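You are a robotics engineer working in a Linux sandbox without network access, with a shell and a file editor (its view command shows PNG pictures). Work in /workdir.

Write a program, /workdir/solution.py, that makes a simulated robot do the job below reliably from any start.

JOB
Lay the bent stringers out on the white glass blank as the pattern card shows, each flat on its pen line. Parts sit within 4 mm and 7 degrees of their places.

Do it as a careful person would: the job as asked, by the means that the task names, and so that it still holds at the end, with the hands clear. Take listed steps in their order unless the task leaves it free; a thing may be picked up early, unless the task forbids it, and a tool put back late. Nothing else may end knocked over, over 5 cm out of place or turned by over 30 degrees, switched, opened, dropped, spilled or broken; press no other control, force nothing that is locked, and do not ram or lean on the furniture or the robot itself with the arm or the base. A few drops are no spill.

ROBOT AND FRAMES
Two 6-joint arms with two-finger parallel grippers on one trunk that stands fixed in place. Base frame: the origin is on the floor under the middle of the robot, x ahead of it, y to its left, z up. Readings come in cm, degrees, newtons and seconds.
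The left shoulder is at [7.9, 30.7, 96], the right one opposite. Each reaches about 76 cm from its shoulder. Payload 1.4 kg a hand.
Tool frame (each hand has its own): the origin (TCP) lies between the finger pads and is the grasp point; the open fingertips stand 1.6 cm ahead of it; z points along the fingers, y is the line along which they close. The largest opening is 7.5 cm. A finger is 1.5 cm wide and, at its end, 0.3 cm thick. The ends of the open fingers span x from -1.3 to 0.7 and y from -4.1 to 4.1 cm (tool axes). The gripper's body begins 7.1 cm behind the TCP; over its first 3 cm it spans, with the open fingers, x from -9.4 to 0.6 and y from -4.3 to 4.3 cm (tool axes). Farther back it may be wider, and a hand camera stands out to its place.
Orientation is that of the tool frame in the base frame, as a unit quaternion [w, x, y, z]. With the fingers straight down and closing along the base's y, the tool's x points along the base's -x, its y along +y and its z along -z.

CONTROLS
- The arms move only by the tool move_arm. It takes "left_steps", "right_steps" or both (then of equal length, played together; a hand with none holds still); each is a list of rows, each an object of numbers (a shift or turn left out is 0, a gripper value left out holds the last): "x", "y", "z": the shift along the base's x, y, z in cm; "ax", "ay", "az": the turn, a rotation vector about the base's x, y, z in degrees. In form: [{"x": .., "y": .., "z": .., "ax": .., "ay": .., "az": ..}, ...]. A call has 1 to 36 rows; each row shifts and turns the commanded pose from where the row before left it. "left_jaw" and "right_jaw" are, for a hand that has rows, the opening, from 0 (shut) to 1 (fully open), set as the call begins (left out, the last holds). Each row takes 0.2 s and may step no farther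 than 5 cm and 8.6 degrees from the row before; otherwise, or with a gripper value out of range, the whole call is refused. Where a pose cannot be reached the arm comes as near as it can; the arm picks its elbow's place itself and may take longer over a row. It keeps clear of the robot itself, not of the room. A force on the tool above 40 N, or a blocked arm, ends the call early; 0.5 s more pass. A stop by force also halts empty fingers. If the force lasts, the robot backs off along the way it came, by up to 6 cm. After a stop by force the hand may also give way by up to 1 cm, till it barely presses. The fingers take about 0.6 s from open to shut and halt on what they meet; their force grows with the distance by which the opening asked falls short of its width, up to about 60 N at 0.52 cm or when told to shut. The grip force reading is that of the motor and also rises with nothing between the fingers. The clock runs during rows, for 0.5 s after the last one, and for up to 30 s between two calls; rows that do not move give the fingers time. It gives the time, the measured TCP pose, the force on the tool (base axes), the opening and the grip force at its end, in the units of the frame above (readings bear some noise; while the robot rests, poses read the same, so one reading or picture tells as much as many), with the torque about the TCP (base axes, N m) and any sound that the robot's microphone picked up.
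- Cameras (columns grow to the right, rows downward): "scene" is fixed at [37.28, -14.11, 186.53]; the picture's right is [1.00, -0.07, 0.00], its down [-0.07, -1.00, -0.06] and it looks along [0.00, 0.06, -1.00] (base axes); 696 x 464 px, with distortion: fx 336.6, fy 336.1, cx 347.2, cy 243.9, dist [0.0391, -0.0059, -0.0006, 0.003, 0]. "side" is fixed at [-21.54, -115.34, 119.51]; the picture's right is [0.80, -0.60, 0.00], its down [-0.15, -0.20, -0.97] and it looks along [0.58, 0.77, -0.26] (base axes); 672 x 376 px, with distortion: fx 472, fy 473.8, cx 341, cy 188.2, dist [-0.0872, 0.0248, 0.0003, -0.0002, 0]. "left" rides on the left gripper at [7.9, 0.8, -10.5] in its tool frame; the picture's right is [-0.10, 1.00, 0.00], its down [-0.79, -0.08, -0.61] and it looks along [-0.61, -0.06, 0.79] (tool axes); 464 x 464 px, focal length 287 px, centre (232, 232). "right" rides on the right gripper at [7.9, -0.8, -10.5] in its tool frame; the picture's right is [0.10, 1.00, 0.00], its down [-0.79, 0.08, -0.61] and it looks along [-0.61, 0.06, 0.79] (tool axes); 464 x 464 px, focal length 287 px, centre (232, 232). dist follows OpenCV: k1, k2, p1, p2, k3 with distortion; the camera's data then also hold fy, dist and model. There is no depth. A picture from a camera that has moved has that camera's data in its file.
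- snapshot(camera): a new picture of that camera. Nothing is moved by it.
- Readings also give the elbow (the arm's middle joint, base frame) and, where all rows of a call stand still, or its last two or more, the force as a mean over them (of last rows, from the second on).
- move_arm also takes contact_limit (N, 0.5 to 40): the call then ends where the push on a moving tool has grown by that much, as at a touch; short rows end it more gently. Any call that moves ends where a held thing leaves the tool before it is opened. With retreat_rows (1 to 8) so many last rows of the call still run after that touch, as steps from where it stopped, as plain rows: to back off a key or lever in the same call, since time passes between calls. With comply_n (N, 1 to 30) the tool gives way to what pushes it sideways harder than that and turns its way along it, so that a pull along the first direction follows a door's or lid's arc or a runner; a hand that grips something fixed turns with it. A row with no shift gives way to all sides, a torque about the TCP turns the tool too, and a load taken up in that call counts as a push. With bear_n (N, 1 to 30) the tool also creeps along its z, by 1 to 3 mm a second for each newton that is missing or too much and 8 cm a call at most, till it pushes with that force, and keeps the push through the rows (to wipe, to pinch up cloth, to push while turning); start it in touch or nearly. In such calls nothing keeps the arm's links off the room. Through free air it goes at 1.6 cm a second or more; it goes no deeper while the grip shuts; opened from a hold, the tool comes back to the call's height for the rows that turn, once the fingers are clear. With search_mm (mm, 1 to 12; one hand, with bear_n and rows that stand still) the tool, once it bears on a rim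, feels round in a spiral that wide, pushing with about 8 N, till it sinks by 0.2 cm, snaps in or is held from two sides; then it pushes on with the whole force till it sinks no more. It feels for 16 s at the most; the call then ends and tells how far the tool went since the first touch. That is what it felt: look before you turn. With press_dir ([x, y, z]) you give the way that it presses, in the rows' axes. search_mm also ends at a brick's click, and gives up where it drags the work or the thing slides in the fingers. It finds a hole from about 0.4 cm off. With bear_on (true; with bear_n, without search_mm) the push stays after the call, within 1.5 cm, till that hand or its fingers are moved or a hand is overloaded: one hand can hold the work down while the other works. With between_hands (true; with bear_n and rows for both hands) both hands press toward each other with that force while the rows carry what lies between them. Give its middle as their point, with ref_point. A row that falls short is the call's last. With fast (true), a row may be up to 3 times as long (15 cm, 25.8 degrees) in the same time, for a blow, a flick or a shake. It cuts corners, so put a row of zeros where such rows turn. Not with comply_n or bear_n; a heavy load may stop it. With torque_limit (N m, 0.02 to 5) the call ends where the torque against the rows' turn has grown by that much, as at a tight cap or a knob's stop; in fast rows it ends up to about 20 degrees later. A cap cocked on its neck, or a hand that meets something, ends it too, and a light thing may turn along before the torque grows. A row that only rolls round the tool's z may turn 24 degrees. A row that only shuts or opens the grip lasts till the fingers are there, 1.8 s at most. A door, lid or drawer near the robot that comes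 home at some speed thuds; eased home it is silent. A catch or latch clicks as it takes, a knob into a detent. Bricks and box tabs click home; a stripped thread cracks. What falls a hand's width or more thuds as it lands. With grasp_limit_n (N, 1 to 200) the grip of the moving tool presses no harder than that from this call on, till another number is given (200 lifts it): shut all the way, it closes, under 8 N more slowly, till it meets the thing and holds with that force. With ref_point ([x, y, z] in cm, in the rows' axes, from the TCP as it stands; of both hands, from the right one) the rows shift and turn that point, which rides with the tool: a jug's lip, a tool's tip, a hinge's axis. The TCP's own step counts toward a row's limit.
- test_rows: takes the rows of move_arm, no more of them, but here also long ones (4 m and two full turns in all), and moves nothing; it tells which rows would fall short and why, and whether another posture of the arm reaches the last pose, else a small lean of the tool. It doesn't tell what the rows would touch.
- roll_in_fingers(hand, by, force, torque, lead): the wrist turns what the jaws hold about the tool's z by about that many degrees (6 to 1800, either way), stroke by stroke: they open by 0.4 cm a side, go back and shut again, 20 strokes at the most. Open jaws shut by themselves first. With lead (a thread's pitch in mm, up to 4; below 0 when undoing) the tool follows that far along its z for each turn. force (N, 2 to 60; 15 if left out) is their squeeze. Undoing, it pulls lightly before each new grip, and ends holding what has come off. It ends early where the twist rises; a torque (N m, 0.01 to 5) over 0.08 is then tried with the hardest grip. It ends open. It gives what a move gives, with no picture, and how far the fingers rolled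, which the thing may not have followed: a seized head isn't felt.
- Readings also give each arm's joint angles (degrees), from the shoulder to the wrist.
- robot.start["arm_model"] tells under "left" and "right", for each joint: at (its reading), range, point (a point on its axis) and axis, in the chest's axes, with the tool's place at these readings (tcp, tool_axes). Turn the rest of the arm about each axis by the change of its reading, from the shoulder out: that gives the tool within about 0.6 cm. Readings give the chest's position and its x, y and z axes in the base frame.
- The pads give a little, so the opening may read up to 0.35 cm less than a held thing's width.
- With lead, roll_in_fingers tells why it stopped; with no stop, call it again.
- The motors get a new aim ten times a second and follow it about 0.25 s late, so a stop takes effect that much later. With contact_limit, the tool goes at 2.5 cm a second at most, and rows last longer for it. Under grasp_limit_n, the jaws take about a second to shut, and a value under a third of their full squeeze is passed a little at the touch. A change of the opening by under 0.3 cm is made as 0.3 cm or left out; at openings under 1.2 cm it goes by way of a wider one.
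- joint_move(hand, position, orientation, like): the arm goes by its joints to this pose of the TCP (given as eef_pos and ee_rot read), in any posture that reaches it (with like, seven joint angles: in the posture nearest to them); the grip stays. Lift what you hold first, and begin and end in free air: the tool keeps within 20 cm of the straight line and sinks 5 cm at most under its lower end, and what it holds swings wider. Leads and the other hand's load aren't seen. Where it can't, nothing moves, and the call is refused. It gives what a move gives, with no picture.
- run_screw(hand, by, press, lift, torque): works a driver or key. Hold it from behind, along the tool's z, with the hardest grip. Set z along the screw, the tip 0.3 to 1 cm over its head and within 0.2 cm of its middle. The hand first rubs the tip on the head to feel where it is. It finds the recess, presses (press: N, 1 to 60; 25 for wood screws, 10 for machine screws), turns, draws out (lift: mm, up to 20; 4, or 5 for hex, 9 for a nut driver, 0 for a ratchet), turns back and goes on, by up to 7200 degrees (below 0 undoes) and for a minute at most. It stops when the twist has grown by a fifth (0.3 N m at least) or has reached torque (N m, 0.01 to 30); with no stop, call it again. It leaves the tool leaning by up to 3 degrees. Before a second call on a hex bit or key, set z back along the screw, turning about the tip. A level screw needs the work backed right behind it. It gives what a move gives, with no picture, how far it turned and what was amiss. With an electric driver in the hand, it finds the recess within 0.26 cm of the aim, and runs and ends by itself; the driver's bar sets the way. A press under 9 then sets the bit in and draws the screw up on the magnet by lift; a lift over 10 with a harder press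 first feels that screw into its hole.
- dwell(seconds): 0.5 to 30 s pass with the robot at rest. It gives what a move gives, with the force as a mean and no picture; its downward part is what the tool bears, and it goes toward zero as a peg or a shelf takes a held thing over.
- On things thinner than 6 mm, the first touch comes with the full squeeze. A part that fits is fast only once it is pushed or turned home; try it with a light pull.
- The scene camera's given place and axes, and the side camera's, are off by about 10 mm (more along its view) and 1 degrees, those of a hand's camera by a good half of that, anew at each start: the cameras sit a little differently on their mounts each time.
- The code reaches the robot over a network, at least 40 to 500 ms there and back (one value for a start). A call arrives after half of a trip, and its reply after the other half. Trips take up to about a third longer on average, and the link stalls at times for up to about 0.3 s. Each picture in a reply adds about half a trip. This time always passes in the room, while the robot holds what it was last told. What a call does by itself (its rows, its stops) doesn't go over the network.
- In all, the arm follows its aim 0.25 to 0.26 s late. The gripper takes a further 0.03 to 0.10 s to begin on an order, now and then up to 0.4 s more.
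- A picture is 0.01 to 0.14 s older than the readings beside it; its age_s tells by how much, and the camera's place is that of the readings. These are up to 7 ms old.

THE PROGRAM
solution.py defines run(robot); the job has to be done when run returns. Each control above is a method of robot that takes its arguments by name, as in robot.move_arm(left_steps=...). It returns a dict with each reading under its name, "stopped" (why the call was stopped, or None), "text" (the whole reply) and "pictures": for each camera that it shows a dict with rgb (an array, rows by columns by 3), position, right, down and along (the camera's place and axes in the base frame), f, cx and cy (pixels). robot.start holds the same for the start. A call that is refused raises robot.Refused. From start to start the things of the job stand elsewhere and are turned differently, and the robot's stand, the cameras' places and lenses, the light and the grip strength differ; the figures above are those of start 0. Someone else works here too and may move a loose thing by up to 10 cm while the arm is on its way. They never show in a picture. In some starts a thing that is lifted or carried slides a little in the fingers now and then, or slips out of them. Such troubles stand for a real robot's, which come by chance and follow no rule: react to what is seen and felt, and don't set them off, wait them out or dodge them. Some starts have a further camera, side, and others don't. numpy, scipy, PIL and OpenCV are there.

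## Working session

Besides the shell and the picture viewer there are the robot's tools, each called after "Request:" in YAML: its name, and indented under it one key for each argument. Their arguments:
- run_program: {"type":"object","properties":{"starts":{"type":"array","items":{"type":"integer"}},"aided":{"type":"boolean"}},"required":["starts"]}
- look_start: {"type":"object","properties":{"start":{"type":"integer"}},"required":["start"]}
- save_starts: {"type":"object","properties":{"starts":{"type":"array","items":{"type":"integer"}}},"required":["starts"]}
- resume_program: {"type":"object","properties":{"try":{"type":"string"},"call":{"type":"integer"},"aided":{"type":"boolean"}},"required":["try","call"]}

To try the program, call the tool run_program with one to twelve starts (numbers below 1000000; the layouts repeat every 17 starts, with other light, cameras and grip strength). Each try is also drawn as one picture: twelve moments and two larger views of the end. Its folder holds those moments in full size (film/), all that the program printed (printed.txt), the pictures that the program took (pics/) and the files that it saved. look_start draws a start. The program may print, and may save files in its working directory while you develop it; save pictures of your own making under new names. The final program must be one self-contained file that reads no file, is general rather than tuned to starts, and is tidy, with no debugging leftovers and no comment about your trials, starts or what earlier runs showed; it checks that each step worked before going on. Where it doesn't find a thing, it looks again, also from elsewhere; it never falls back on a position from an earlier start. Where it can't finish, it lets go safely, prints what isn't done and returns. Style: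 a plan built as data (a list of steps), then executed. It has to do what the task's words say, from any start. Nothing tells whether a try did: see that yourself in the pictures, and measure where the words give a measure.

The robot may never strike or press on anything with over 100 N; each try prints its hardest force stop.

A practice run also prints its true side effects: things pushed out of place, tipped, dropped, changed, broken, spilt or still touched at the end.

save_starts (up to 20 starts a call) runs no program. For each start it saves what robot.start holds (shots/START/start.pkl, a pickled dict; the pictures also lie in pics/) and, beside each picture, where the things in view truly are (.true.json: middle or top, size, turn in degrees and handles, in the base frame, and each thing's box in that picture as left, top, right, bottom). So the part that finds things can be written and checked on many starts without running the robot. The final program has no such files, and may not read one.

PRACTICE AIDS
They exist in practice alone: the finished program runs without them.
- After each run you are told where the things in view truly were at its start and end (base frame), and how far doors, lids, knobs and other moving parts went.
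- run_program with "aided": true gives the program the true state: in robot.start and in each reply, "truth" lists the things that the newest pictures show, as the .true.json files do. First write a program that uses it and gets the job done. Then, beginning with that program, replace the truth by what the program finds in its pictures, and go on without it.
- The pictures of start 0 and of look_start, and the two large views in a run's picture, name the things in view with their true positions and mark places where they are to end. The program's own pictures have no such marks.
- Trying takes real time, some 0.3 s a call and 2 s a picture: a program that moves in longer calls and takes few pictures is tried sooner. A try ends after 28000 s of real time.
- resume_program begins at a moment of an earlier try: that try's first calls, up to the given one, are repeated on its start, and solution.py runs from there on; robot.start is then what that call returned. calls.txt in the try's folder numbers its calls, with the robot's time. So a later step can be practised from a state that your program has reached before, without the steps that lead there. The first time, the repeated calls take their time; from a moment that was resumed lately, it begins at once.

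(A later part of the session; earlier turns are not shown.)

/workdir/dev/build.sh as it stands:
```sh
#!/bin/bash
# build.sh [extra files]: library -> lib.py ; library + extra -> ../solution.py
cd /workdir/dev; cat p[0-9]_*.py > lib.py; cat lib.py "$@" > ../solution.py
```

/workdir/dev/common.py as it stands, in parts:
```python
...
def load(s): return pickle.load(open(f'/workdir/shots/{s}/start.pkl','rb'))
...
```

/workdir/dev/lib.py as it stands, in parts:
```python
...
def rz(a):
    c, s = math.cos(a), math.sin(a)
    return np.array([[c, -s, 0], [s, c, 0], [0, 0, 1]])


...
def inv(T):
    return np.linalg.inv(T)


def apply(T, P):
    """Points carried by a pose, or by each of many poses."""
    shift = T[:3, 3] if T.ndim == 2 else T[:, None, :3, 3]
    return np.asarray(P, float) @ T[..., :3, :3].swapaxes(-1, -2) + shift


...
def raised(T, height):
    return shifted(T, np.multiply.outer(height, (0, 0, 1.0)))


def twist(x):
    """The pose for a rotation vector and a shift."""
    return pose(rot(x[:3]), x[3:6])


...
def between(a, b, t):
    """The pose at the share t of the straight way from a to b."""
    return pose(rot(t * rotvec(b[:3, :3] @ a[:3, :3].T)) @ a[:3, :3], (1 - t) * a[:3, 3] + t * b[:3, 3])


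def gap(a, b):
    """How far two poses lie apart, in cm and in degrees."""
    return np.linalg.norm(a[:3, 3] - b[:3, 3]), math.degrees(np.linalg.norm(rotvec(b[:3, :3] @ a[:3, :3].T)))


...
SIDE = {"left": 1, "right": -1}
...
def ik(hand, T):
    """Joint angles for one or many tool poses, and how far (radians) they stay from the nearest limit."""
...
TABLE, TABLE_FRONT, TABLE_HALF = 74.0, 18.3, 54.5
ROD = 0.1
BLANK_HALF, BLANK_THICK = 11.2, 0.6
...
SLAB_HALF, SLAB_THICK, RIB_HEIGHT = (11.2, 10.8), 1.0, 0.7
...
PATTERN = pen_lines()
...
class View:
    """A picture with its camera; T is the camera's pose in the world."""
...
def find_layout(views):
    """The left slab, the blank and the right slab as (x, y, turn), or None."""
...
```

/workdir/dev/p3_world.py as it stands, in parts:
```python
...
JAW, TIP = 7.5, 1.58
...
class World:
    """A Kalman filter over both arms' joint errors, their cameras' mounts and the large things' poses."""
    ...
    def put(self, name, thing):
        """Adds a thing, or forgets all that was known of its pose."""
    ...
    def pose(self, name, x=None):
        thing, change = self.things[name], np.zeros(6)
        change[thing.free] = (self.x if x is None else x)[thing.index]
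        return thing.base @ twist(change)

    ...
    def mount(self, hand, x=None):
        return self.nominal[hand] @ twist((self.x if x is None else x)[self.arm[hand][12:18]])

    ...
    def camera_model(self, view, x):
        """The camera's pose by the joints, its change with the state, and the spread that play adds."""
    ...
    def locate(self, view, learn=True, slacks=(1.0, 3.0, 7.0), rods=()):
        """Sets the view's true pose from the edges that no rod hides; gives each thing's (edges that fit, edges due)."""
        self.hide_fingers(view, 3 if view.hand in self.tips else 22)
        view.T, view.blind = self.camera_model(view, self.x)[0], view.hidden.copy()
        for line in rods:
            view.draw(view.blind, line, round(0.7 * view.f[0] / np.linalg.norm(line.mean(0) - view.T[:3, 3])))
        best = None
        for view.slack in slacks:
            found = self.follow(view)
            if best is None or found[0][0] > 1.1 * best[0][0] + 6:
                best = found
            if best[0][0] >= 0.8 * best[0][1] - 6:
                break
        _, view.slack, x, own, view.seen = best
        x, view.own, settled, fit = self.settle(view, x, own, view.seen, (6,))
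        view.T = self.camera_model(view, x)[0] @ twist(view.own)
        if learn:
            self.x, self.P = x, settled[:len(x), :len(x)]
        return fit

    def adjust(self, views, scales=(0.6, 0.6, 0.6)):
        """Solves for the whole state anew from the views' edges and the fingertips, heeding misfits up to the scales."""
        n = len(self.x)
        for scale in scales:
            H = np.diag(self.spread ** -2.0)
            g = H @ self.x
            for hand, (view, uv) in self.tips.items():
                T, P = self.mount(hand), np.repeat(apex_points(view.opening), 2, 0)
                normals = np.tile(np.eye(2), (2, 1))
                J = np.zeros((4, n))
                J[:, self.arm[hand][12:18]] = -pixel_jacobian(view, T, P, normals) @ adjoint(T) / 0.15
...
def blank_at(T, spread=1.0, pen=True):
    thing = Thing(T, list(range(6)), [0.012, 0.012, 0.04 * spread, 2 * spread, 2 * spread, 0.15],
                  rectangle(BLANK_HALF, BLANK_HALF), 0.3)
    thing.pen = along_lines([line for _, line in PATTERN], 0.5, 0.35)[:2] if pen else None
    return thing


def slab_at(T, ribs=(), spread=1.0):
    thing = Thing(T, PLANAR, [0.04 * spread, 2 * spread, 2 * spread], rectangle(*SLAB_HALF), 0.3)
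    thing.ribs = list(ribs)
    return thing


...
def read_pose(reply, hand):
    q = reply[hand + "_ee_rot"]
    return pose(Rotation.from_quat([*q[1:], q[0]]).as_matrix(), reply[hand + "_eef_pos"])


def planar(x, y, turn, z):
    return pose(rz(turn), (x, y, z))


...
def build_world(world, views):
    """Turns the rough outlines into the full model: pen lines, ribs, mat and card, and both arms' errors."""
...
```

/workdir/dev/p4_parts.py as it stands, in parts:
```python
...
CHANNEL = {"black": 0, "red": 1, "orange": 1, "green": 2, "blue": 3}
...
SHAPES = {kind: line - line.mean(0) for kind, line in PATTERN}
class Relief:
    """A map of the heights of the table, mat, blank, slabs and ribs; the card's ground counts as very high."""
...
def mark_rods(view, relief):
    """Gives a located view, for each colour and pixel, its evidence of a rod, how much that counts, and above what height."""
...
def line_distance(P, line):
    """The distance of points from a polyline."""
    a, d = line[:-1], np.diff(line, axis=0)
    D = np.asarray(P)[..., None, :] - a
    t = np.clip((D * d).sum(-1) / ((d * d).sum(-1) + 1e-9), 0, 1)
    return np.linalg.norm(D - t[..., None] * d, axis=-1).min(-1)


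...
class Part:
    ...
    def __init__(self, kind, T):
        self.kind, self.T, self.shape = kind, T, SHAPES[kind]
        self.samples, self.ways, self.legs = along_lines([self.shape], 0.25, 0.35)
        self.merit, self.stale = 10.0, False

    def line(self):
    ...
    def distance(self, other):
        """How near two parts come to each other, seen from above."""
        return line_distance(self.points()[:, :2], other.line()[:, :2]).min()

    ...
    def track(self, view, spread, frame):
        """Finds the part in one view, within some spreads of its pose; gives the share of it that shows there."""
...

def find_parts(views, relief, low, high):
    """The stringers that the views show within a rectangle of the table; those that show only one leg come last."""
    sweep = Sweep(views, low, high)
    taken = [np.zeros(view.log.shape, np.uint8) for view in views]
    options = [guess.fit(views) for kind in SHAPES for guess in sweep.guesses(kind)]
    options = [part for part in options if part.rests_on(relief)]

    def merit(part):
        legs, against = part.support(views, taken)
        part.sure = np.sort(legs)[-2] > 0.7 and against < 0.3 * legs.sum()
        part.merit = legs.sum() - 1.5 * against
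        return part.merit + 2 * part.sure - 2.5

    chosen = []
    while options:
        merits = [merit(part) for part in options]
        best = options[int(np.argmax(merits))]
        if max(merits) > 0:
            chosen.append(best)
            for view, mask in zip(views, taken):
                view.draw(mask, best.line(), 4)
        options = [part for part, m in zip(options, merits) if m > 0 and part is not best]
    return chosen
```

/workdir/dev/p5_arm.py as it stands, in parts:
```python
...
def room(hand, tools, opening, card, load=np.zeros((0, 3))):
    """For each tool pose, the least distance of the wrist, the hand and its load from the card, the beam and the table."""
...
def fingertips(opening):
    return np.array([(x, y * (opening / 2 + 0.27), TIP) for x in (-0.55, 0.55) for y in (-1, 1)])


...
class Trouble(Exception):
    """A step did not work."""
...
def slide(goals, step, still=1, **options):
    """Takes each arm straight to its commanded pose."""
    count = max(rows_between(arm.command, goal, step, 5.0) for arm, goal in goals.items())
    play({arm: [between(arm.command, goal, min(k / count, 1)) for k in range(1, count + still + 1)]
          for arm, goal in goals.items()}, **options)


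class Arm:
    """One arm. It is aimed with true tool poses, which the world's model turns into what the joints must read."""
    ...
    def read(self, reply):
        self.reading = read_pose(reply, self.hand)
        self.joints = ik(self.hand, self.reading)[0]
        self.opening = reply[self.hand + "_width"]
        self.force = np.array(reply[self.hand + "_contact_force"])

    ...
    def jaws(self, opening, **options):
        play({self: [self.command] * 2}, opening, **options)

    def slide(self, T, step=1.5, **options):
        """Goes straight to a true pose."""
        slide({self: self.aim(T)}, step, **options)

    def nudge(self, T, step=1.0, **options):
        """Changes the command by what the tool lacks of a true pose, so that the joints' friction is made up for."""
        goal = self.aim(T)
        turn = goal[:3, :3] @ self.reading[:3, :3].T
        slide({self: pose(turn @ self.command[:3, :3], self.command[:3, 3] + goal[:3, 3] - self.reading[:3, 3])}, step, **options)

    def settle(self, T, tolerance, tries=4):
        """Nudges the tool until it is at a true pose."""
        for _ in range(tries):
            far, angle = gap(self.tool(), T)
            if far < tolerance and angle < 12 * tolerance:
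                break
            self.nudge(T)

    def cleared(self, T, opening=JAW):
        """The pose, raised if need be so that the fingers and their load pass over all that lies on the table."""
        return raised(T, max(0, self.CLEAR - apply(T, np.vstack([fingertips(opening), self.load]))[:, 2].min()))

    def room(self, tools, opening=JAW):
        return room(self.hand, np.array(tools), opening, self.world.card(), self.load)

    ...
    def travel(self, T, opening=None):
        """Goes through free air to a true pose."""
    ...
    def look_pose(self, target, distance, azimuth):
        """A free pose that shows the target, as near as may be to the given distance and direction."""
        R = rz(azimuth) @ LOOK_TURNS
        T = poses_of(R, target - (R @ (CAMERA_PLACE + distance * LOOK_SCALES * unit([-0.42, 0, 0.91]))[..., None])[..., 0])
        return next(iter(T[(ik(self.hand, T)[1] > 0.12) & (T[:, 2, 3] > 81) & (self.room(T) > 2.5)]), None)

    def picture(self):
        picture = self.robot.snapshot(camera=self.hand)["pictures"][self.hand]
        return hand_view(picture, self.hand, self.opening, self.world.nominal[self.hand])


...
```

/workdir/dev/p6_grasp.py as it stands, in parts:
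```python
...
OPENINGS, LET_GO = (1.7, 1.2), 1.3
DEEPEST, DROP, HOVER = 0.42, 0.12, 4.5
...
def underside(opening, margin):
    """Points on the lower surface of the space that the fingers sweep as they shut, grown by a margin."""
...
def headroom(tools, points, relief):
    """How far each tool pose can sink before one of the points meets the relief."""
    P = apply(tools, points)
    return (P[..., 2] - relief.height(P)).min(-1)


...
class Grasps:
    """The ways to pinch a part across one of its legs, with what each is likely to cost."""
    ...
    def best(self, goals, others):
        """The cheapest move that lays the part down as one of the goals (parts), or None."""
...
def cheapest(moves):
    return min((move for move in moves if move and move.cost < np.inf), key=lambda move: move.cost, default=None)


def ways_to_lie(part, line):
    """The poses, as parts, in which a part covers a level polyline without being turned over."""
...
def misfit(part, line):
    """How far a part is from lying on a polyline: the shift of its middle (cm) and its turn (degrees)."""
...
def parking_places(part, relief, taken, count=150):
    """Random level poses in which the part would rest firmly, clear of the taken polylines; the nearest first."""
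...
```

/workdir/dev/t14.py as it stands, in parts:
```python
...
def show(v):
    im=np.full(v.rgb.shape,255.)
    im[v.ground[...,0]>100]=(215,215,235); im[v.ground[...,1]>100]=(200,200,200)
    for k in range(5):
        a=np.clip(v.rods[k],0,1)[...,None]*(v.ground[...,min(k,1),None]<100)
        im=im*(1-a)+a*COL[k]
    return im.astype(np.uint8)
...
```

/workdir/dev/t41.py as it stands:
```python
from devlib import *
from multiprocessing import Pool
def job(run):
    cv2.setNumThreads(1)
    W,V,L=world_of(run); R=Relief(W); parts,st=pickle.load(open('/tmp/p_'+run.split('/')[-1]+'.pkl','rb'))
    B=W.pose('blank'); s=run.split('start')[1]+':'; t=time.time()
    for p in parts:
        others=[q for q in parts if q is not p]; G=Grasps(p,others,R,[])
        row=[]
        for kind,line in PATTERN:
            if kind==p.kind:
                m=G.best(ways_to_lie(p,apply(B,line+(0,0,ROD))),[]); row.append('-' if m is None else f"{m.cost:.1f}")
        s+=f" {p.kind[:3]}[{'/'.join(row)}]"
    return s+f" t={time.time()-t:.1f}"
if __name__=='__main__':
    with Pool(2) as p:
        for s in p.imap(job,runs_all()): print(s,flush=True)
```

```bash
cd /workdir/dev && sed -i 's/^BEAM = .*/BEAM = np.array([[-20.0, -42.0, 78.0], [16.2, 42.0, 85.0]])/' p5_arm.py && cat > p7_job.py <<'E'


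# ------------------------------------------------------------------ the job

# Where each hand looks in a survey: ahead of and outward from the middle, and from which direction (degrees).
SURVEY = [(0, -5, 0), (0, 8, -70), (-7, 14, -35), (8, 14, 20), (-6, 28, 0), (7, 27, -90), (-11, 38, 35), (-3, 46, -30),
          (10, 44, 10), (15, 33, 50), (17, 18, -20), (3, 30, 80), (-12, 22, -80), (-10, 3, -40), (11, 0, -45)]
CLOSE_LOOK = [(0, 0, 0), (1, -1, -75), (-1, 1, 75), (0, 0, -35)]
WIDE_LOOK = [(6, 6, 10), (5, -6, -70), (-6, -6, -20), (-5, 6, 70), (0, 0, 40), (0, 0, -45)]
GOOD, FAIR = (0.2, 3.5), (0.3, 5.5)
SQUEEZE, PRESS = 15.0, 0.5
LOOSE = (0.03, 0.03, 0.08, 0.35, 0.35, 0.05)
LAID = (0.005, 0.005, 0.08, 0.3, 0.3, 0.02)
HELD = (0.2, 0.08, 0.015, 0.35, 0.04, 0.08)


def note(*a):
    pass


def within(error, limits):
    return all(e <= limit for e, limit in zip(error, limits))


class Job:
    """What the robot knows of the work, and the steps that do it."""

    def __init__(self, robot):
        self.robot = robot
        self.world = World({hand: inv(read_pose(robot.start, hand)) @ View(robot.start["pictures"][hand]).T for hand in SIDE})
        self.arms = {hand: Arm(robot, self.world, hand) for hand in SIDE}
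        self.parts, self.misses, self.relief = [], [], None
        self.blank = np.eye(4)
        self.tries = [0] * len(PATTERN)

    # What is known

    def line(self, target):
        """Where the rod's middle belongs for one of the pattern's lines."""
        return apply(self.world.pose("blank"), PATTERN[target][1] + (0, 0, ROD))

    def laid(self, limits=None):
        """The parts that lie on their lines, by line; a line that has been tried several times is judged less strictly."""
        return {target: part for target, (kind, _) in enumerate(PATTERN) for part in self.parts
                if part.kind == kind and not part.stale and np.linalg.norm(part.T[:3, 3] - self.line(target).mean(0)) < 1
                and within(misfit(part, self.line(target)), limits or (GOOD if self.tries[target] < 3 else FAIR))}

    def height_on_blank(self, part):
        """The heights above the blank's top of those points of a part that lie within its outline."""
        P = apply(inv(self.world.pose("blank")), part.points())
        return P[abs(P[:, :2]).max(1) < BLANK_HALF - 0.15, 2]

    def pinned(self, part):
        heights = self.height_on_blank(part)
        return len(heights) > 0 and heights.max() < -0.35

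    def on_blank(self, part):
        return len(self.height_on_blank(part)) > 0 and not self.pinned(part)

    def others(self, part):
        return [other for other in self.parts if other is not part]

    def follow_blank(self):
        """Lets the parts that lie on the blank go with it."""
        now = self.world.pose("blank")
        for part in self.parts:
            P = apply(inv(self.blank), part.line())
            if abs(P[:, :2]).max() < BLANK_HALF and P[:, 2].min() > -0.3:
                part.T = now @ inv(self.blank) @ part.T
        self.blank = now

    # Looking

    def use(self, hand):
        """The arm, once the other one is out of its way."""
        for arm in self.arms.values():
            if arm.hand != hand and gap(arm.tool(), arm.rest)[0] > 4:
                arm.travel(arm.rest, JAW)
        return self.arms[hand]

    def tour(self, hand, middle, stations, distance):
        """Pictures from stations round a place."""
        arm, views = self.use(hand), []
        for ahead, out, azimuth in stations:
            T = arm.look_pose(np.r_[middle + (ahead, SIDE[hand] * out), TABLE + 1], distance, SIDE[hand] * math.radians(azimuth))
            if T is not None:
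                arm.travel(T, None if len(arm.load) else JAW)
                views.append(arm.picture())
        return views

    def locate(self, view):
        """Works out where a view was taken from; tells whether the blank shows where it is thought to be."""
        rods = [part.line() for part in self.parts]
        for doubt in (0.01, 0.4):
            self.world.loosen("blank", doubt)
            fit, due = self.world.locate(view, learn=False, rods=rods)["blank"]
            if fit >= 0.55 * due - 4:
                self.world.learn(view)
                self.follow_blank()
                return True
        return False

    def look(self, arm):
        """A located picture from where the arm stands; the arm is aimed by it from then on."""
        view = arm.picture()
        if not self.locate(view):
            raise BlankMoved("the blank is not where it was")
        arm.error = view.T @ inv(self.world.mount(arm.hand)) @ inv(self.world.tool(arm.hand, view.joints))
        mark_rods(view, self.relief)
        note("look", view)
        return view

    def take_in(self, views, low, high):
        """Replaces what is known of the parts within a rectangle by what the located views show."""
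        self.relief = Relief(self.world)
        for view in views:
            mark_rods(view, self.relief)

        def inside(part):
            return np.all((part.T[:2, 3] > low) & (part.T[:2, 3] < high))

        found = [part for part in find_parts(views, self.relief, low - 5, high + 5) if part.sure]
        kept = [part for part in self.parts if not inside(part)]
        found = [new for new in found if inside(new) or not any(same_place(new, old) for old in kept)]
        self.parts = found + [old for old in kept if not any(same_place(new, old) for new in found)]
        note("parts", self, views)

    def scan(self, middle, reach):
        """Looks anew at the parts round a place."""
        middle = np.array(middle[:2])
        views = self.tour("left" if middle[1] > 0 else "right", middle, *((CLOSE_LOOK, 20) if reach < 7 else (WIDE_LOOK, 25)))
        if sum(not self.locate(view) for view in views) > 1:
            raise BlankMoved("the blank is not where it was")
        self.take_in(views, middle - reach, middle + reach)

    # Moving one part

    def moves_to_lines(self, grasps, free, blocked_too=False):
        """For each free line the best move that lays the part on it, or None."""
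        part, moves = grasps.part, []
        for target in free:
            goals, others = ways_to_lie(part, self.line(target)), [] if blocked_too else self.others(part)
            goals = [goal for goal in goals if all(goal.distance(other) > 0.7 or self.pinned(other) for other in others)]
            for goal in goals:
                goal.target = target
            moves.append(grasps.best(goals, others))
        return moves

    def burden(self, part):
        """What speaks against taking a part before the others: things lying on it, or its not being in the way."""
        P, cost = part.points(), 0 if self.on_blank(part) else 6
        for other in self.others(part):
            Q = other.points()
            far, k = cKDTree(Q[:, :2]).query(P[:, :2])
            if far.min() < 0.25 and not self.pinned(other):
                cost += np.interp((Q[k, 2] - P[:, 2])[far < 0.25].max(), (-0.1, 0.15), (0, 12))
        return cost

    def parking_move(self, grasps, free):
        """The best move that sets a part down out of the way, where it can be taken again for a free line."""
        part, others = grasps.part, self.others(grasps.part)
        taken = [other.line() for other in others] + [self.line(target) for target in range(len(PATTERN))
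                                                       if PATTERN[target][0] != part.kind]
        moves = []
        for goal in parking_places(part, self.relief, taken):
            move = grasps.best([goal], others)
            onward = move and cheapest(self.moves_to_lines(Grasps(goal, others, self.relief, []), free, True))
            if onward:
                moves.append(move._replace(cost=move.cost + onward.cost + 3))
                if len(moves) == 12:
                    break
        return cheapest(moves)

    def next_move(self):
        """The move to make next, or None if no known part can be brought nearer to its place."""
        self.relief, laid = Relief(self.world), self.laid()
        options = []
        for kind in SHAPES:
            free = [t for t, (k, _) in enumerate(PATTERN) if k == kind and t not in laid and self.tries[t] < 8]
            loose = [part for part in self.parts if part.kind == kind and part not in laid.values()
                     and not self.pinned(part) and len(self.misses_at(part)) < 6]
            loose = sorted(loose, key=lambda part: 5 * len(self.misses_at(part)) - part.merit)[:len(free)]
            if loose:
                grasps = [Grasps(part, self.others(part), self.relief, self.misses_at(part)) for part in loose]
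                table = [self.moves_to_lines(g, free) for g in grasps]
                costs = np.array([[move.cost if move else 50 for move in moves] for moves in table])
                costs -= [[4 * (misfit(part, self.line(t))[0] < 1.5) for t in free] for part in loose]
                for i, j in zip(*linear_sum_assignment(costs)):
                    options.append((self.burden(loose[i]) + min(costs[i, j], 5.5), grasps[i], table[i][j], table[i], free))
        for _, grasps, move, moves, free in sorted(options, key=lambda option: option[0]):
            if move is None or move.cost > 5:
                move = cheapest(moves + [self.parking_move(grasps, free)])
            if move:
                return move
        return None

    def misses_at(self, part):
        return [tool for kind, tool in self.misses if kind == part.kind and line_distance(tool[:2, 3], part.line()[:, :2]) < 2]

    def pick(self, arm, move):
        """Pinches the part and lifts it; gives its pose in the tool and the frame of the pinch."""
        part, planned = move.part, move.part.T
        above = arm.cleared(raised(move.tool, HOVER))
        arm.travel(above, JAW if arm.room([above])[0] > 1 else 3.5)
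        share = part.track(self.look(arm), LOOSE, pose(None, part.T[:3, 3]))
        note("pick", self, move, share, gap(planned, part.T))
        if share < 0.6 and not part.fresh:
            part.T, part.stale = planned, True
            raise Trouble(f"a {part.kind} stringer is not where it was")
        if share < 0.6:
            part.T = planned
        tool, pinch = (part.T @ inv(planned) @ T for T in (move.tool, move.grip))
        self.misses.append((part.kind, tool))
        for other in self.others(part):
            other.stale |= other.distance(part) < 0.5 and not self.pinned(other)
        part.stale = True
        arm.slide(raised(tool, 1.3), opening=move.opening, still=2)
        arm.settle(raised(tool, 1.2), 0.15, 2)
        arm.nudge(raised(tool, -PRESS if move.pressed else 0), 0.6)
        if not move.pressed:
            arm.settle(tool, 0.12, 3)
        arm.jaws(0, grasp_limit_n=SQUEEZE)
        note("shut", arm, tool)
        at = arm.tool()
        along = np.r_[(inv(pinch) @ at @ inv(tool) @ pinch)[0, 3], 0, 0]
        grip, pinch = inv(tool) @ pinch @ pose(None, -along) @ inv(pinch) @ part.T, inv(tool) @ pinch
        if 0.1 < arm.opening < 0.34:
            arm.load = apply(grip, part.shape)
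            arm.slide(raised(tool, 1.5), 0.5, still=0)
            arm.slide(arm.cleared(raised(tool, HOVER), 0))
        self.check_hold(arm, part)
        self.misses.pop()
        return grip, pinch

    def check_hold(self, arm, part):
        if not 0.1 < arm.opening < 0.34:
            raise Trouble(f"the fingers hold no {part.kind} stringer (they are {arm.opening:.2f} cm apart)")

    def lay_pose(self, arm, goal, grip, planned):
        """The tool's pose that holds the part just over its goal, as level as the arm can."""
        level = goal.T @ inv(grip)
        for share in (1, 0.6, 0.3, 0):
            R = between(planned, level, share)[:3, :3]
            lying = goal.T[:3, :3] @ (R @ grip[:3, :3]).T
            R = rz(math.atan2(lying[1, 0] - lying[0, 1], lying[0, 0] + lying[1, 1])) @ R
            T = pose(R, goal.T[:3, 3] - R @ grip[:3, 3])
            points = np.vstack([fingertips(LET_GO), apply(grip, goal.shape) + ROD * np.array([0, 0, 1])])
            T = raised(T, DROP - (apply(inv(goal.T) @ T, points)[:, 2] * np.sign(goal.T[2, 2])).min() - ROD)
            if ik(arm.hand, T)[1] > 0.05 and R[2, 2] < -0.6 and arm.room([T], LET_GO)[0] > 0:
                break
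        return T

    def place(self, arm, move, grip, pinch):
        """Carries the held part over its goal, aims by what the camera shows, and lets it go."""
        part, goal = move.part, move.goal
        on_blank = inv(self.world.pose("blank")) @ goal.T
        planned = goal.T @ inv(grip)
        T = self.lay_pose(arm, goal, grip, planned)
        arm.travel(arm.cleared(raised(T, HOVER), 0))
        self.check_hold(arm, part)
        arm.slide(raised(T, 2.0), still=2)
        for attempt in range(5):
            part.T = arm.tool() @ grip
            self.check_hold(arm, part)
            view = self.look(arm)
            part.T = arm.tool() @ grip
            share = part.track(view, np.multiply(HELD, 1 if attempt == 0 else 0.4), arm.tool() @ pinch)
            if share > 0.45:
                grip = inv(arm.tool()) @ part.T
            if goal.target is not None:
                goal.T = self.world.pose("blank") @ on_blank
            T = self.lay_pose(arm, goal, grip, planned)
            off = (arm.tool() @ grip - T @ grip)[:3, 3]
            note("hover", arm, share, off, gap(arm.tool(), T), grip)
            if np.linalg.norm(off[:2]) < 0.12 and off[2] < 0.15 and gap(arm.tool(), T)[1] < 2 or attempt == 4:
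                break
            if off[2] > 0.8:
                arm.nudge(raised(T, 0.4))
            arm.settle(T, 0.08, 3)
        arm.jaws(LET_GO)
        arm.load, part.T = arm.load[:0], goal.T
        arm.nudge(raised(arm.tool(), 1.2), 0.5, still=0)
        above = arm.cleared(raised(T, HOVER))
        arm.slide(above, still=0)
        arm.jaws(JAW if arm.room([above])[0] > 1 else 3.5)
        view = self.look(arm)
        share = part.track(view, LOOSE if goal.target is None else LAID, pose(None, part.T[:3, 3]))
        part.stale, part.fresh = share < 0.6, False
        note("laid", self, move, share)

    def let_go(self, arm):
        """Opens the hand just above whatever is under it, and lifts it clear."""
        if len(arm.load) and arm.opening > 0.1:
            arm.slide(raised(arm.tool(), 0.3 - headroom(arm.tool()[None], np.vstack([underside(LET_GO, 0.3), arm.load]), self.relief)[0]))
        arm.load = arm.load[:0]
        if arm.opening < LET_GO - 0.2:
            arm.jaws(LET_GO)
        arm.slide(arm.cleared(arm.tool()), 1.0)

    def transfer(self, move):
        arm, part = self.use(move.hand), move.part
        grip, pinch = self.pick(arm, move)
        if move.goal.target is not None:
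            self.tries[move.goal.target] += 1
        self.place(arm, move, grip, pinch)

    def lay_out(self):
        """Lays all the parts that are known and free on their lines."""
        for _ in range(70):
            try:
                move = self.next_move()
                stale = [part for part in self.parts if part.stale and (not move or part is move.part or self.on_blank(part))]
                if stale:
                    count = len(self.parts)
                    self.scan(stale[0].T[:3, 3], 5)
                    if len(self.parts) < count:
                        self.scan(stale[0].T[:3, 3], 13)
                elif move:
                    self.transfer(move)
                else:
                    break
            except Trouble as trouble:
                print("Trouble:", trouble)
                for arm in self.arms.values():
                    self.let_go(arm)
        return True

    # The steps of the plan

    def stand_aside(self):
        for arm in self.arms.values():
            self.let_go(arm)
            arm.travel(arm.rest, JAW)
        return all(gap(arm.tool(), arm.rest)[0] < 4 for arm in self.arms.values())

    def find_bench(self):
        """Finds the blank and the two slabs roughly, in the fixed cameras' pictures."""
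        for _ in range(3):
            layout = find_layout([View(self.robot.snapshot(camera="scene")["pictures"]["scene"])])
            if layout:
                for name, (x, y, turn) in zip(("left", "blank", "right"), layout):
                    T = planar(x, y, turn - np.pi / 2, TABLE + (0.85 if name == "blank" else SLAB_THICK))
                    self.world.put(name, blank_at(T, pen=False) if name == "blank" else slab_at(T))
                return True
        return False

    def survey(self):
        """Looks over the whole table, and works out where everything is."""
        middle = self.world.middle()
        views = [view for hand in SIDE for view in self.tour(hand, middle, SURVEY, 26)]
        build_world(self.world, views)
        self.blank = self.home = self.world.pose("blank")
        middle = self.world.middle()
        self.take_in(views, middle - (17, 50), middle + (22, 50))
        return bool(self.parts)


class BlankMoved(Trouble):
    """The blank does not show where it is thought to be."""


PLAN = [("move the hands aside", Job.stand_aside),
        ("find the blank and the slabs", Job.find_bench),
        ("survey the table", Job.survey),
        ("lay the stringers out", Job.lay_out),
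        ("take the hands away", Job.stand_aside)]


def run(robot):
    job = Job(robot)
    for name, step in PLAN:
        if not step(job):
            print("Not done:", name)
            break
    note("end", job)
E
python3 - <<'E'
s=open('p4_parts.py').read()
s=s.replace("        self.merit, self.stale = 10.0, False\n","        self.merit, self.stale, self.fresh, self.target = 10.0, False, False, None\n")
s=s.replace('''def find_parts(views''','''def same_place(a, b):
    return CHANNEL[a.kind] == CHANNEL[b.kind] and np.median(line_distance(a.points()[:, :2], b.line()[:, :2])) < 0.3 \\
        and np.linalg.norm(a.T[:2, 3] - b.T[:2, 3]) < 1.5


def find_parts(views''')
open('p4_parts.py','w').write(s)
s=open('p3_world.py').read()
s=s.replace('''        x, view.own, settled, fit = self.settle(view, x, own, view.seen, (6,))
        view.T = self.camera_model(view, x)[0] @ twist(view.own)
        if learn:
            self.x, self.P = x, settled[:len(x), :len(x)]
        return fit
''','''        x, view.own, settled, fit = self.settle(view, x, own, view.seen, (6,))
        view.T = self.camera_model(view, x)[0] @ twist(view.own)
        view.state = x, settled[:len(x), :len(x)]
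        if learn:
            self.learn(view)
        return fit

    def learn(self, view):
        """Adopts the state that the view which was located last speaks for."""
        self.x, self.P = view.state

    def loosen(self, name, doubt):
        """Allows for a thing's having shifted by about so many cm."""
        index = self.things[name].index
        self.P[index, index] += (doubt * np.array([0.02, 0.02, 0.1, 1, 1, 0.2])) ** 2
''')
open('p3_world.py','w').write(s)
s=open('p7_job.py').read()
s=s.replace('''        self.take_in(views, middle - reach, middle + reach)
''','''        self.take_in(views, middle - reach, middle + reach)
        for part in self.parts:
            part.fresh = abs(part.T[:2, 3] - middle).max() < reach
''')
s=s.replace('''        if len(arm.load) and arm.opening > 0.1:''','''        if len(arm.load) and arm.opening > 0.1:''')
open('p7_job.py','w').write(s)
E
cat > dbg.py <<'E'


# ---- development log
import pickle, time
np.set_printoptions(precision=2,suppress=True,linewidth=200)
_LOG=open('debug.txt','w'); _T0=time.time(); _N=[0]; _VIEWS=[]; _CLK=[0]
_NAMES={'long corner stringer':'black','short corner stringer':'red','hook stringer':'orange','square loop stringer':'green','zigzag stringer':'blue'}
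def _w(*a): print(f"[{_N[0]}]",*a,file=_LOG,flush=True)
_print=print
def print(*a,**k):
    if 'file' in k: return _print(*a,**k)
    _w('##',*a); _print(*a,**k)
def _slim(v): return dict(rgb=cv2.imencode('.jpg',v.rgb,[1,92])[1],T=v.T,f=v.f,centre=v.centre,hand=v.hand,opening=v.opening,joints=v.joints,n=_N[0],lines=[])
def _c(p): return p.T[:3,3].round(1)
def note(tag,*a):
    if tag=='look': _VIEWS.append(_slim(a[0])); _VIEWS[-1]['tag']='look'; _VIEWS[-1]['fit']={k:(len(E),d) for k,(E,d) in a[0].seen.items()}; _VIEWS[-1]['slack']=a[0].slack
    elif tag=='parts':
        job,views=a; _w('PARTS',len(job.parts),len(views),' '.join(f"{p.kind[:3]}{_c(p)}{p.merit:.0f}" for p in job.parts if len(views)>12 or p.merit!=getattr(p,'_m',None)))
        for p in job.parts: p._m=p.merit
        if len(views)<13:
            for v in views: _VIEWS.append(_slim(v)); _VIEWS[-1]['tag']='scan'; _VIEWS[-1]['lines']=[p.line() for p in job.parts]
    elif tag=='pick':
        job,m,share,g=a; _VIEWS[-1]['tag']='pick'; _VIEWS[-1]['lines']=[m.part.line()]
        _w(f"PICK v{len(_VIEWS)-1} {m.part.kind} {_c(m.part)} ->{m.goal.target} {m.hand} cost {m.cost:.1f} open {m.opening} pr {m.pressed} z {m.tool[:3,2]} share {share:.2f} moved {g[0]:.2f} {g[1]:.1f} t={time.time()-_T0:.0f}")
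    elif tag=='shut':
        arm,tool=a; _w(f"  shut w {arm.opening:.2f} off {apply(inv(tool),arm.tool()[:3,3])} F {arm.force.round(0)}")
    elif tag=='hover':
        arm,share,off,g,grip=a; _VIEWS[-1]['tag']='hover'; _VIEWS[-1]['lines']=[p.line() for p in _JOB[0].parts]
        _w(f"  hover v{len(_VIEWS)-1} share {share:.2f} off {off} ang {g[1]:.1f} grip {grip[:3,3]} n {grip[:3,2]} F {arm.force.round(0)} sl {_VIEWS[-1]['slack']} {_VIEWS[-1]['fit']['blank']}")
    elif tag=='laid':
        job,m,share=a; _VIEWS[-1]['tag']='laid'; _VIEWS[-1]['lines']=[p.line() for p in job.parts]
        _w(f"  laid v{len(_VIEWS)-1} share {share:.2f}",'' if m.goal.target is None else np.round(misfit(m.part,job.line(m.goal.target)),2),len(job.laid()))
    elif tag=='end':
        job=a[0]; _w('END',len(job.laid(FAIR)),job.world.pose('blank')[:3,3],f"t={time.time()-_T0:.0f}")
    else: _w(tag,*a)
_JOB=[None]; _init=Job.__init__
def _i(self,robot): _JOB[0]=self; _init(self,robot)
Job.__init__=_i
class _R:
    def __init__(s,r): s._r=r; s.start=r.start; s.Refused=r.Refused
    def __getattr__(s,k):
        f=getattr(s._r,k)
        def g(**o): _N[0]+=1; return f(**o)
        return g
_run=run
def run(robot):
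    try: _run(_R(robot))
    finally:
        pickle.dump(_VIEWS,open('views.pkl','wb'))
        j=_JOB[0]; pickle.dump(dict(parts=[(p.kind,p.T) for p in j.parts],x=j.world.x,blank=j.world.pose('blank')),open('end.pkl','wb'))
E
./build.sh dbg.py; python3 -c "import lib"; export OMP_NUM_THREADS=1 OPENBLAS_NUM_THREADS=1; python3 t41.py | grep -E "^(15):"
```

```text
15: bla[0.4/0.5/3.9/0.5] bla[2.3/0.7/0.9/2.1] bla[0.5/0.5/1.7/0.5] gre[0.7/0.7] gre[0.5/2.8] bla[-/5.5/-/6.4] red[0.2/0.3/0.9/2.0] red[0.4/0.4/1.1/2.3] red[0.2/0.2/1.0/0.9] red[4.6/2.0/-/3.7] blu[0.6/0.9] blu[0.7/1.0] ora[0.7/1.0] ora[0.2/0.6] t=0.7
```

Request:
run_program:
  starts: [13,3]

```text
start 13: the program ran to its end; ended at 1063 s after 544 calls; force stops 0; side effects: none; picture: runs/017_start13/film.png
truly, at the start (base frame, cm): white glass blank middle [43.5, -2.5, 74.5], turned -90.0 degrees; long corner stringer middle [34.8, 26.4, 75.4], turned 163.0 degrees; long corner stringer middle [40.0, 36.5, 75.4], turned 146.0 degrees; long corner stringer middle [38.8, 25.3, 75.8], turned 132.0 degrees; long corner stringer middle [53.6, 29.2, 75.8], turned -54.0 degrees; hook stringer middle [37.8, 20.0, 75.8], turned -99.0 degrees; hook stringer middle [45.7, 18.7, 75.8], turned -99.0 degrees; short corner stringer middle [39.4, -9.6, 74.9], turned -41.0 degrees; short corner stringer middle [31.5, -43.4, 74.1], turned 179.0 degrees; short corner stringer middle [52.5, -39.8, 75.7], turned 53.0 degrees; short corner stringer middle [49.6, -26.8, 75.8], turned -32.0 degrees; square loop stringer middle [36.3, -45.6, 75.1], turned 13.0 degrees; square loop stringer middle [40.1, -30.0, 75.8], turned 165.0 degrees; zigzag stringer middle [48.1, -39.1, 75.8], turned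 -77.0 degrees; zigzag stringer middle [52.8, -38.0, 75.8], turned -77.0 degrees; ribbed cooling slab middle [44.6, 25.9, 74.8], turned -99.0 degrees
truly, at the end (base frame, cm): white glass blank middle [43.5, -2.5, 74.5], turned -90.0 degrees; long corner stringer middle [36.5, 4.4, 74.9], turned 90.0 degrees; long corner stringer middle [50.5, 4.5, 74.9], turned 0.0 degrees; long corner stringer middle [36.7, -9.5, 74.9], turned -180.0 degrees; long corner stringer middle [50.4, -9.4, 74.9], turned -90.0 degrees; hook stringer middle [44.4, -3.2, 74.9], turned 0.0 degrees; hook stringer middle [42.6, -1.7, 74.9], turned -179.0 degrees; short corner stringer middle [35.4, -10.7, 74.9], turned 179.0 degrees; short corner stringer middle [51.7, -10.6, 74.9], turned -90.0 degrees; short corner stringer middle [51.8, 5.6, 74.9], turned 0.0 degrees; short corner stringer middle [35.3, 5.7, 74.9], turned 90.0 degrees; square loop stringer middle [51.7, -2.5, 74.9], turned 0.0 degrees; square loop stringer middle [35.3, -2.4, 74.9], turned -180.0 degrees; zigzag stringer middle [43.4, -9.7, 74.9], turned -90.0 degrees; zigzag stringer middle [43.4, 4.7, 74.9], turned 90.0 degrees; ribbed cooling slab middle [43.5, -35.0, 74.8], turned -77.0 degrees
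Trouble: the fingers hold no red stringer (they are 1.38 cm apart)

start 3: the program ran to its end; ended at 2141 s after 1376 calls; force stops 0; side effects: none; picture: runs/017_start3/film.png
truly, at the start (base frame, cm): white glass blank middle [43.5, -12.5, 74.5], turned -90.0 degrees; long corner stringer middle [48.4, 15.4, 74.8], turned 38.0 degrees; long corner stringer middle [40.9, 13.2, 76.0], turned 99.0 degrees; long corner stringer middle [45.1, -15.6, 74.9], turned -150.0 degrees; long corner stringer middle [49.5, 20.0, 75.8], turned -49.0 degrees; hook stringer middle [34.6, 9.4, 75.8], turned -94.0 degrees; hook stringer middle [42.6, 8.8, 75.8], turned -94.0 degrees; short corner stringer middle [33.6, -6.6, 74.9], turned 113.0 degrees; short corner stringer middle [49.9, -10.9, 75.0], turned -71.0 degrees; short corner stringer middle [37.3, -15.7, 74.9], turned 76.0 degrees; short corner stringer middle [49.6, -32.9, 75.8], turned -41.0 degrees; square loop stringer middle [49.6, -12.0, 74.9], turned 136.0 degrees; square loop stringer middle [40.6, -18.7, 74.9], turned -168.0 degrees; zigzag stringer middle [46.3, -44.8, 75.8], turned -86.0 degrees; zigzag stringer middle [51.0, -44.4, 75.8], turned -86.0 degrees; ribbed cooling slab middle [40.9, 15.9, 74.8], turned -94.0 degrees
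truly, at the end (base frame, cm): white glass blank middle [43.5, -12.5, 74.5], turned -90.0 degrees; long corner stringer middle [36.6, -5.4, 74.9], turned 90.0 degrees; long corner stringer middle [36.5, -19.6, 74.9], turned -180.0 degrees; long corner stringer middle [50.5, -19.5, 74.9], turned -89.0 degrees; long corner stringer middle [32.8, 0.1, 74.1], turned -101.0 degrees; hook stringer middle [34.6, 10.1, 75.1], turned 179.0 degrees; hook stringer middle [42.6, 8.8, 75.8], turned -94.0 degrees; short corner stringer middle [35.3, -4.2, 74.9], turned 90.0 degrees; short corner stringer middle [49.9, -10.9, 75.0], turned -71.0 degrees; short corner stringer middle [35.2, -20.6, 74.9], turned -180.0 degrees; short corner stringer middle [51.8, -20.8, 74.9], turned -91.0 degrees; square loop stringer middle [49.6, -12.0, 74.9], turned 136.0 degrees; square loop stringer middle [35.5, -12.5, 74.9], turned 180.0 degrees; zigzag stringer middle [43.5, -19.6, 74.9], turned -90.0 degrees; zigzag stringer middle [43.5, -5.3, 74.9], turned 90.0 degrees; yellow pane middle [29.0, 67.5, 80.2], turned -180.0 degrees
Trouble: the blank is not where it was
Trouble: the blank is not where it was
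Trouble: the blank is not where it was
Trouble: the fingers hold no black stringer (they are 0.00 cm apart)
Trouble: the blank is not where it was
Trouble: the blank is not where it was
Trouble: the fingers hold no black stringer (they are 0.00 cm apart)
Trouble: the fingers hold no black stringer (they are 0.42 cm apart)
Trouble: the fingers hold no black stringer (they are 0.00 cm apart)
Trouble: the fingers hold no black stringer (they are 1.12 cm apart)
Trouble: the blank is not where it was
Trouble: the fingers hold no black stringer (they are 0.00 cm apart)
```

```bash
cd /workdir/runs; cut -c1-190 017_start13/debug.txt | head -60; tail -1 017_start13/debug.txt
```

```text
[66] PARTS 14 30 bla[40.4 25.3 75.9]12 bla[52.  29.5 75.8]12 bla[36.1 27.2 75.8]11 bla[41.6 36.8 75.3]11 gre[ 40.1 -30.   75.9]11 gre[ 36.3 -45.5  75.2]11 red[ 48.5 -27.   75.8]8 red[38.3 -9
[68] PICK v0 red [38.3 -9.6 75. ] ->7 right cost 0.5 open 1.7 pr True z [-0.  0. -1.] share 0.97 moved 0.01 0.2 t=134
[72]   shut w 0.21 off [ 0.07 -0.02  0.2 ] F [-1.  2. 14.]
[77]   hover v1 share 0.95 off [-0.19 -0.06  2.21] ang 1.1 grip [-0.12 -1.48  1.48] n [-0.01  0.   -1.  ] F [-1.  0.  2.] sl 1.0 (207, 212)
[81]   hover v2 share 0.95 off [ 0.11 -0.05 -0.04] ang 1.3 grip [-0.15 -1.47  1.45] n [-0.03  0.01 -1.  ] F [-4. -2.  1.] sl 1.0 (176, 188)
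[86]   laid v3 share 0.97 [0.08 0.58] 1
[88] PICK v4 green [ 40.1 -30.   75.9] ->11 right cost 0.2 open 1.7 pr True z [-0.01  0.   -1.  ] share 0.98 moved 0.03 0.2 t=169
[92]   shut w 0.21 off [ 0.17 -0.19  0.12] F [-3. -0. 12.]
[97]   hover v5 share 0.96 off [-0.12  0.11  2.35] ang 0.9 grip [-0.2  -1.4   1.44] n [ 0.02  0.01 -1.  ] F [ 0. -1.  2.] sl 1.0 (188, 202)
[102]   hover v6 share 0.96 off [ 0.18 -0.   -0.11] ang 0.5 grip [-0.21 -1.4   1.45] n [ 0.02 -0.   -1.  ] F [-0.  0.  0.] sl 1.0 (166, 178)
[104]   hover v7 share 0.96 off [ 0.09 -0.09 -0.06] ang 1.5 grip [-0.22 -1.4   1.48] n [ 0.02 -0.03 -1.  ] F [-3. -4.  1.] sl 1.0 (167, 177)
[107]   hover v8 share 0.96 off [-0.08  0.04 -0.04] ang 1.2 grip [-0.26 -1.39  1.5 ] n [ 0.03 -0.04 -1.  ] F [-5. -3.  1.] sl 1.0 (162, 172)
[112]   laid v9 share 0.98 [0.1  0.23] 2
[115] PICK v10 black [36.1 27.1 75.8] ->4 left cost 0.4 open 1.7 pr True z [-0.02 -0.05 -1.  ] share 0.94 moved 0.11 2.9 t=222
[119]   shut w 0.21 off [0.23 0.47 0.13] F [-2.  2.  9.]
[124]   hover v11 share 0.97 off [-0.19 -0.13  2.02] ang 3.8 grip [0.34 2.25 1.71] n [ 0.03  0.11 -0.99] F [-2.  0.  1.] sl 1.0 (187, 196)
[129]   hover v12 share 0.97 off [ 0.22  0.1  -0.02] ang 0.5 grip [0.39 2.24 1.74] n [ 0.03  0.12 -0.99] F [ 4. -1.  5.] sl 1.0 (152, 173)
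[133]   hover v13 share 0.97 off [-0.14  0.03 -0.14] ang 0.2 grip [0.37 2.24 1.75] n [ 0.04  0.12 -0.99] F [ 5. -5.  3.] sl 1.0 (150, 154)
[137]   hover v14 share 0.97 off [-0.01 -0.07 -0.02] ang 0.5 grip [0.35 2.24 1.76] n [ 0.04  0.13 -0.99] F [ 1. -0.  0.] sl 1.0 (153, 158)
[142]   laid v15 share 0.98 [0.05 0.12] 3
[144] PICK v16 orange [45.5 19.8 75.8] ->9 left cost 0.4 open 1.7 pr False z [ 0.03  0.17 -0.98] share 0.97 moved 0.03 0.1 t=274
[149]   shut w 0.21 off [0.04 0.03 0.02] F [-5.  1.  3.]
[154]   hover v17 share 0.94 off [-0.19 -0.07  2.13] ang 2.1 grip [ 0.32 -0.81  1.13] n [-0.17  0.05 -0.98] F [-6.  4.  0.] sl 1.0 (209, 213)
[157]   hover v18 share 0.94 off [0.07 0.04 0.09] ang 0.8 grip [ 0.36 -0.8   1.14] n [-0.16  0.04 -0.99] F [-2.  2.  1.] sl 1.0 (178, 189)
[162]   laid v19 share 0.97 [0.24 0.6 ] 3
[165] PICK v20 orange [43.8 -1.2 75. ] ->9 right cost 0.4 open 1.7 pr True z [ 0.17 -0.   -0.99] share 0.97 moved 0.00 0.2 t=309
[169]   shut w 0.21 off [0.07 0.04 0.08] F [ 2.  2. 10.]
[174]   hover v21 share 0.95 off [-0.17 -0.15  2.29] ang 0.5 grip [ 0.28 -0.79  1.49] n [-0.17 -0.   -0.99] F [0. 1. 3.] sl 1.0 (211, 219)
[179]   hover v22 share 0.95 off [ 0.2   0.09 -0.05] ang 0.4 grip [ 0.27 -0.79  1.49] n [-0.17 -0.   -0.99] F [-5. -4.  1.] sl 1.0 (184, 193)
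[182]   hover v23 share 0.95 off [-0.05  0.05  0.04] ang 1.1 grip [ 0.37 -0.81  1.48] n [-0.17  0.   -0.99] F [-5. -4.  1.] sl 1.0 (184, 193)
[187]   laid v24 share 0.97 [0.06 0.4 ] 4
[190] PICK v25 black [40.4 25.3 75.9] ->6 left cost 0.5 open 1.7 pr True z [ 0.11 -0.12 -0.99] share 0.98 moved 0.02 0.3 t=353
[195]   shut w 0.21 off [-0.01  0.21  0.01] F [ 1. -0. 16.]
[200]   hover v26 share 0.97 off [-0.45 -0.18  2.17] ang 1.1 grip [ 0.51 -2.28  1.36] n [ 0.16 -0.01  0.99] F [-1. -1.  3.] sl 1.0 (146, 168)
[205]   hover v27 share 0.97 off [ 0.02  0.02 -0.08] ang 1.3 grip [ 0.57 -2.26  1.32] n [ 0.15 -0.03  0.99] F [ 2. -2. -1.] sl 1.0 (117, 130)
[210]   laid v28 share 0.98 [0.17 0.08] 5
[218] PARTS 14 4 ora[37.8 21.  75.8]8
[220] PICK v33 orange [37.8 21.  75.8] ->12 left cost 0.8 open 1.7 pr False z [-0.04 -0.16 -0.99] share 0.97 moved 0.03 0.3 t=413
[224]   shut w 0.21 off [-0.1   0.12  0.04] F [-3.  2.  1.]
[229]   hover v34 share 0.92 off [-0.03 -0.21  2.31] ang 1.3 grip [0.11 0.79 1.23] n [-0.18  0.01 -0.98] F [-1.  0.  2.] sl 1.0 (163, 171)
[234]   hover v35 share 0.92 off [ 0.1   0.21 -0.12] ang 0.6 grip [0.12 0.79 1.23] n [-0.18  0.   -0.98] F [ 6. -6.  4.] sl 1.0 (128, 135)
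[238]   hover v36 share 0.92 off [-0.16 -0.2  -0.11] ang 0.5 grip [0.11 0.79 1.23] n [-0.18  0.   -0.98] F [-3.  3.  0.] sl 1.0 (125, 134)
[242]   hover v37 share 0.92 off [-0.18  0.03 -0.15] ang 0.4 grip [0.14 0.79 1.23] n [-0.18  0.01 -0.98] F [ 4. -2.  3.] sl 1.0 (126, 132)
[246]   hover v38 share 0.92 off [0.06 0.05 0.  ] ang 0.7 grip [0.12 0.79 1.23] n [-0.18  0.   -0.98] F [-6.  6.  0.] sl 1.0 (129, 140)
[251]   laid v39 share 0.97 [0.07 0.19] 6
[253] PICK v40 black [41.6 36.9 75.3] ->2 left cost 0.9 open 1.7 pr True z [-0.06 -0.08 -0.99] share 0.97 moved 0.06 0.3 t=471
[257]   shut w 0.21 off [ 0.17 -0.56  0.14] F [-1.  1. 10.]
[262]   hover v41 share 0.94 off [-0.25 -0.65  2.45] ang 9.4 grip [-0.56  2.32  1.73] n [-0.02  0.09 -1.  ] F [-0.  0.  2.] sl 1.0 (144, 161)
[267]   hover v42 share 0.94 off [ 0.12  0.17 -0.05] ang 1.6 grip [-0.6   2.3   1.66] n [ 0.01  0.08 -1.  ] F [ 4. -3.  2.] sl 1.0 (113, 120)
[271]   hover v43 share 0.96 off [-0.14 -0.07 -0.11] ang 1.8 grip [-0.7   2.32  1.6 ] n [ 0.04  0.06 -1.  ] F [ 6. -4.  2.] sl 1.0 (116, 122)
[275]   hover v44 share 0.94 off [-0.1   0.08 -0.19] ang 2.0 grip [-0.75  2.31  1.54] n [ 0.08  0.06 -1.  ] F [ 6. -4.  1.] sl 1.0 (115, 118)
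[278]   hover v45 share 0.97 off [-0.    0.1   0.08] ang 1.1 grip [-0.76  2.31  1.56] n [ 0.07  0.06 -1.  ] F [ 1.  1. -0.] sl 7.0 (115, 117)
[283]   laid v46 share 0.98 [0.01 0.27] 7
[286] PICK v47 blue [ 47.9 -39.1  75.8] ->13 right cost 0.9 open 1.7 pr True z [-0.03  0.02 -1.  ] share 0.97 moved 0.03 0.4 t=536
[291]   shut w 0.21 off [0.05 0.03 0.03] F [-6.  1.  8.]
[296]   hover v48 share 0.80 off [-0.07  0.19  2.19] ang 1.5 grip [-1.99 -1.98  1.36] n [-0.02 -0.02  1.  ] F [-1.  0.  2.] sl 1.0 (104, 107)
[301]   hover v49 share 0.80 off [ 0.04 -0.19 -0.15] ang 0.4 grip [-2.01 -1.98  1.37] n [-0.02 -0.02  1.  ] F [-1. -1. -0.] sl 1.0 (67, 71)
[305]   hover v50 share 0.80 off [-0.16  0.   -0.15] ang 0.5 grip [-2.   -1.98  1.37] n [-0.02 -0.02  1.  ] F [ 0. -0. -1.] sl 1.0 (67, 72)
[309]   hover v51 share 0.80 off [0.13 0.08 0.17] ang 0.7 grip [-2.   -1.98  1.37] n [-0.03 -0.01  1.  ] F [-4. -3.  0.] sl 1.0 (67, 73)
[312]   hover v52 share 0.80 off [-0.06  0.04  0.04] ang 0.5 grip [-2.01 -1.98  1.38] n [-0.02 -0.02  1.  ] F [-6. -2.  1.] sl 1.0 (68, 71)
[544] END 14 [43.5  -2.43 74.88] t=1089
```

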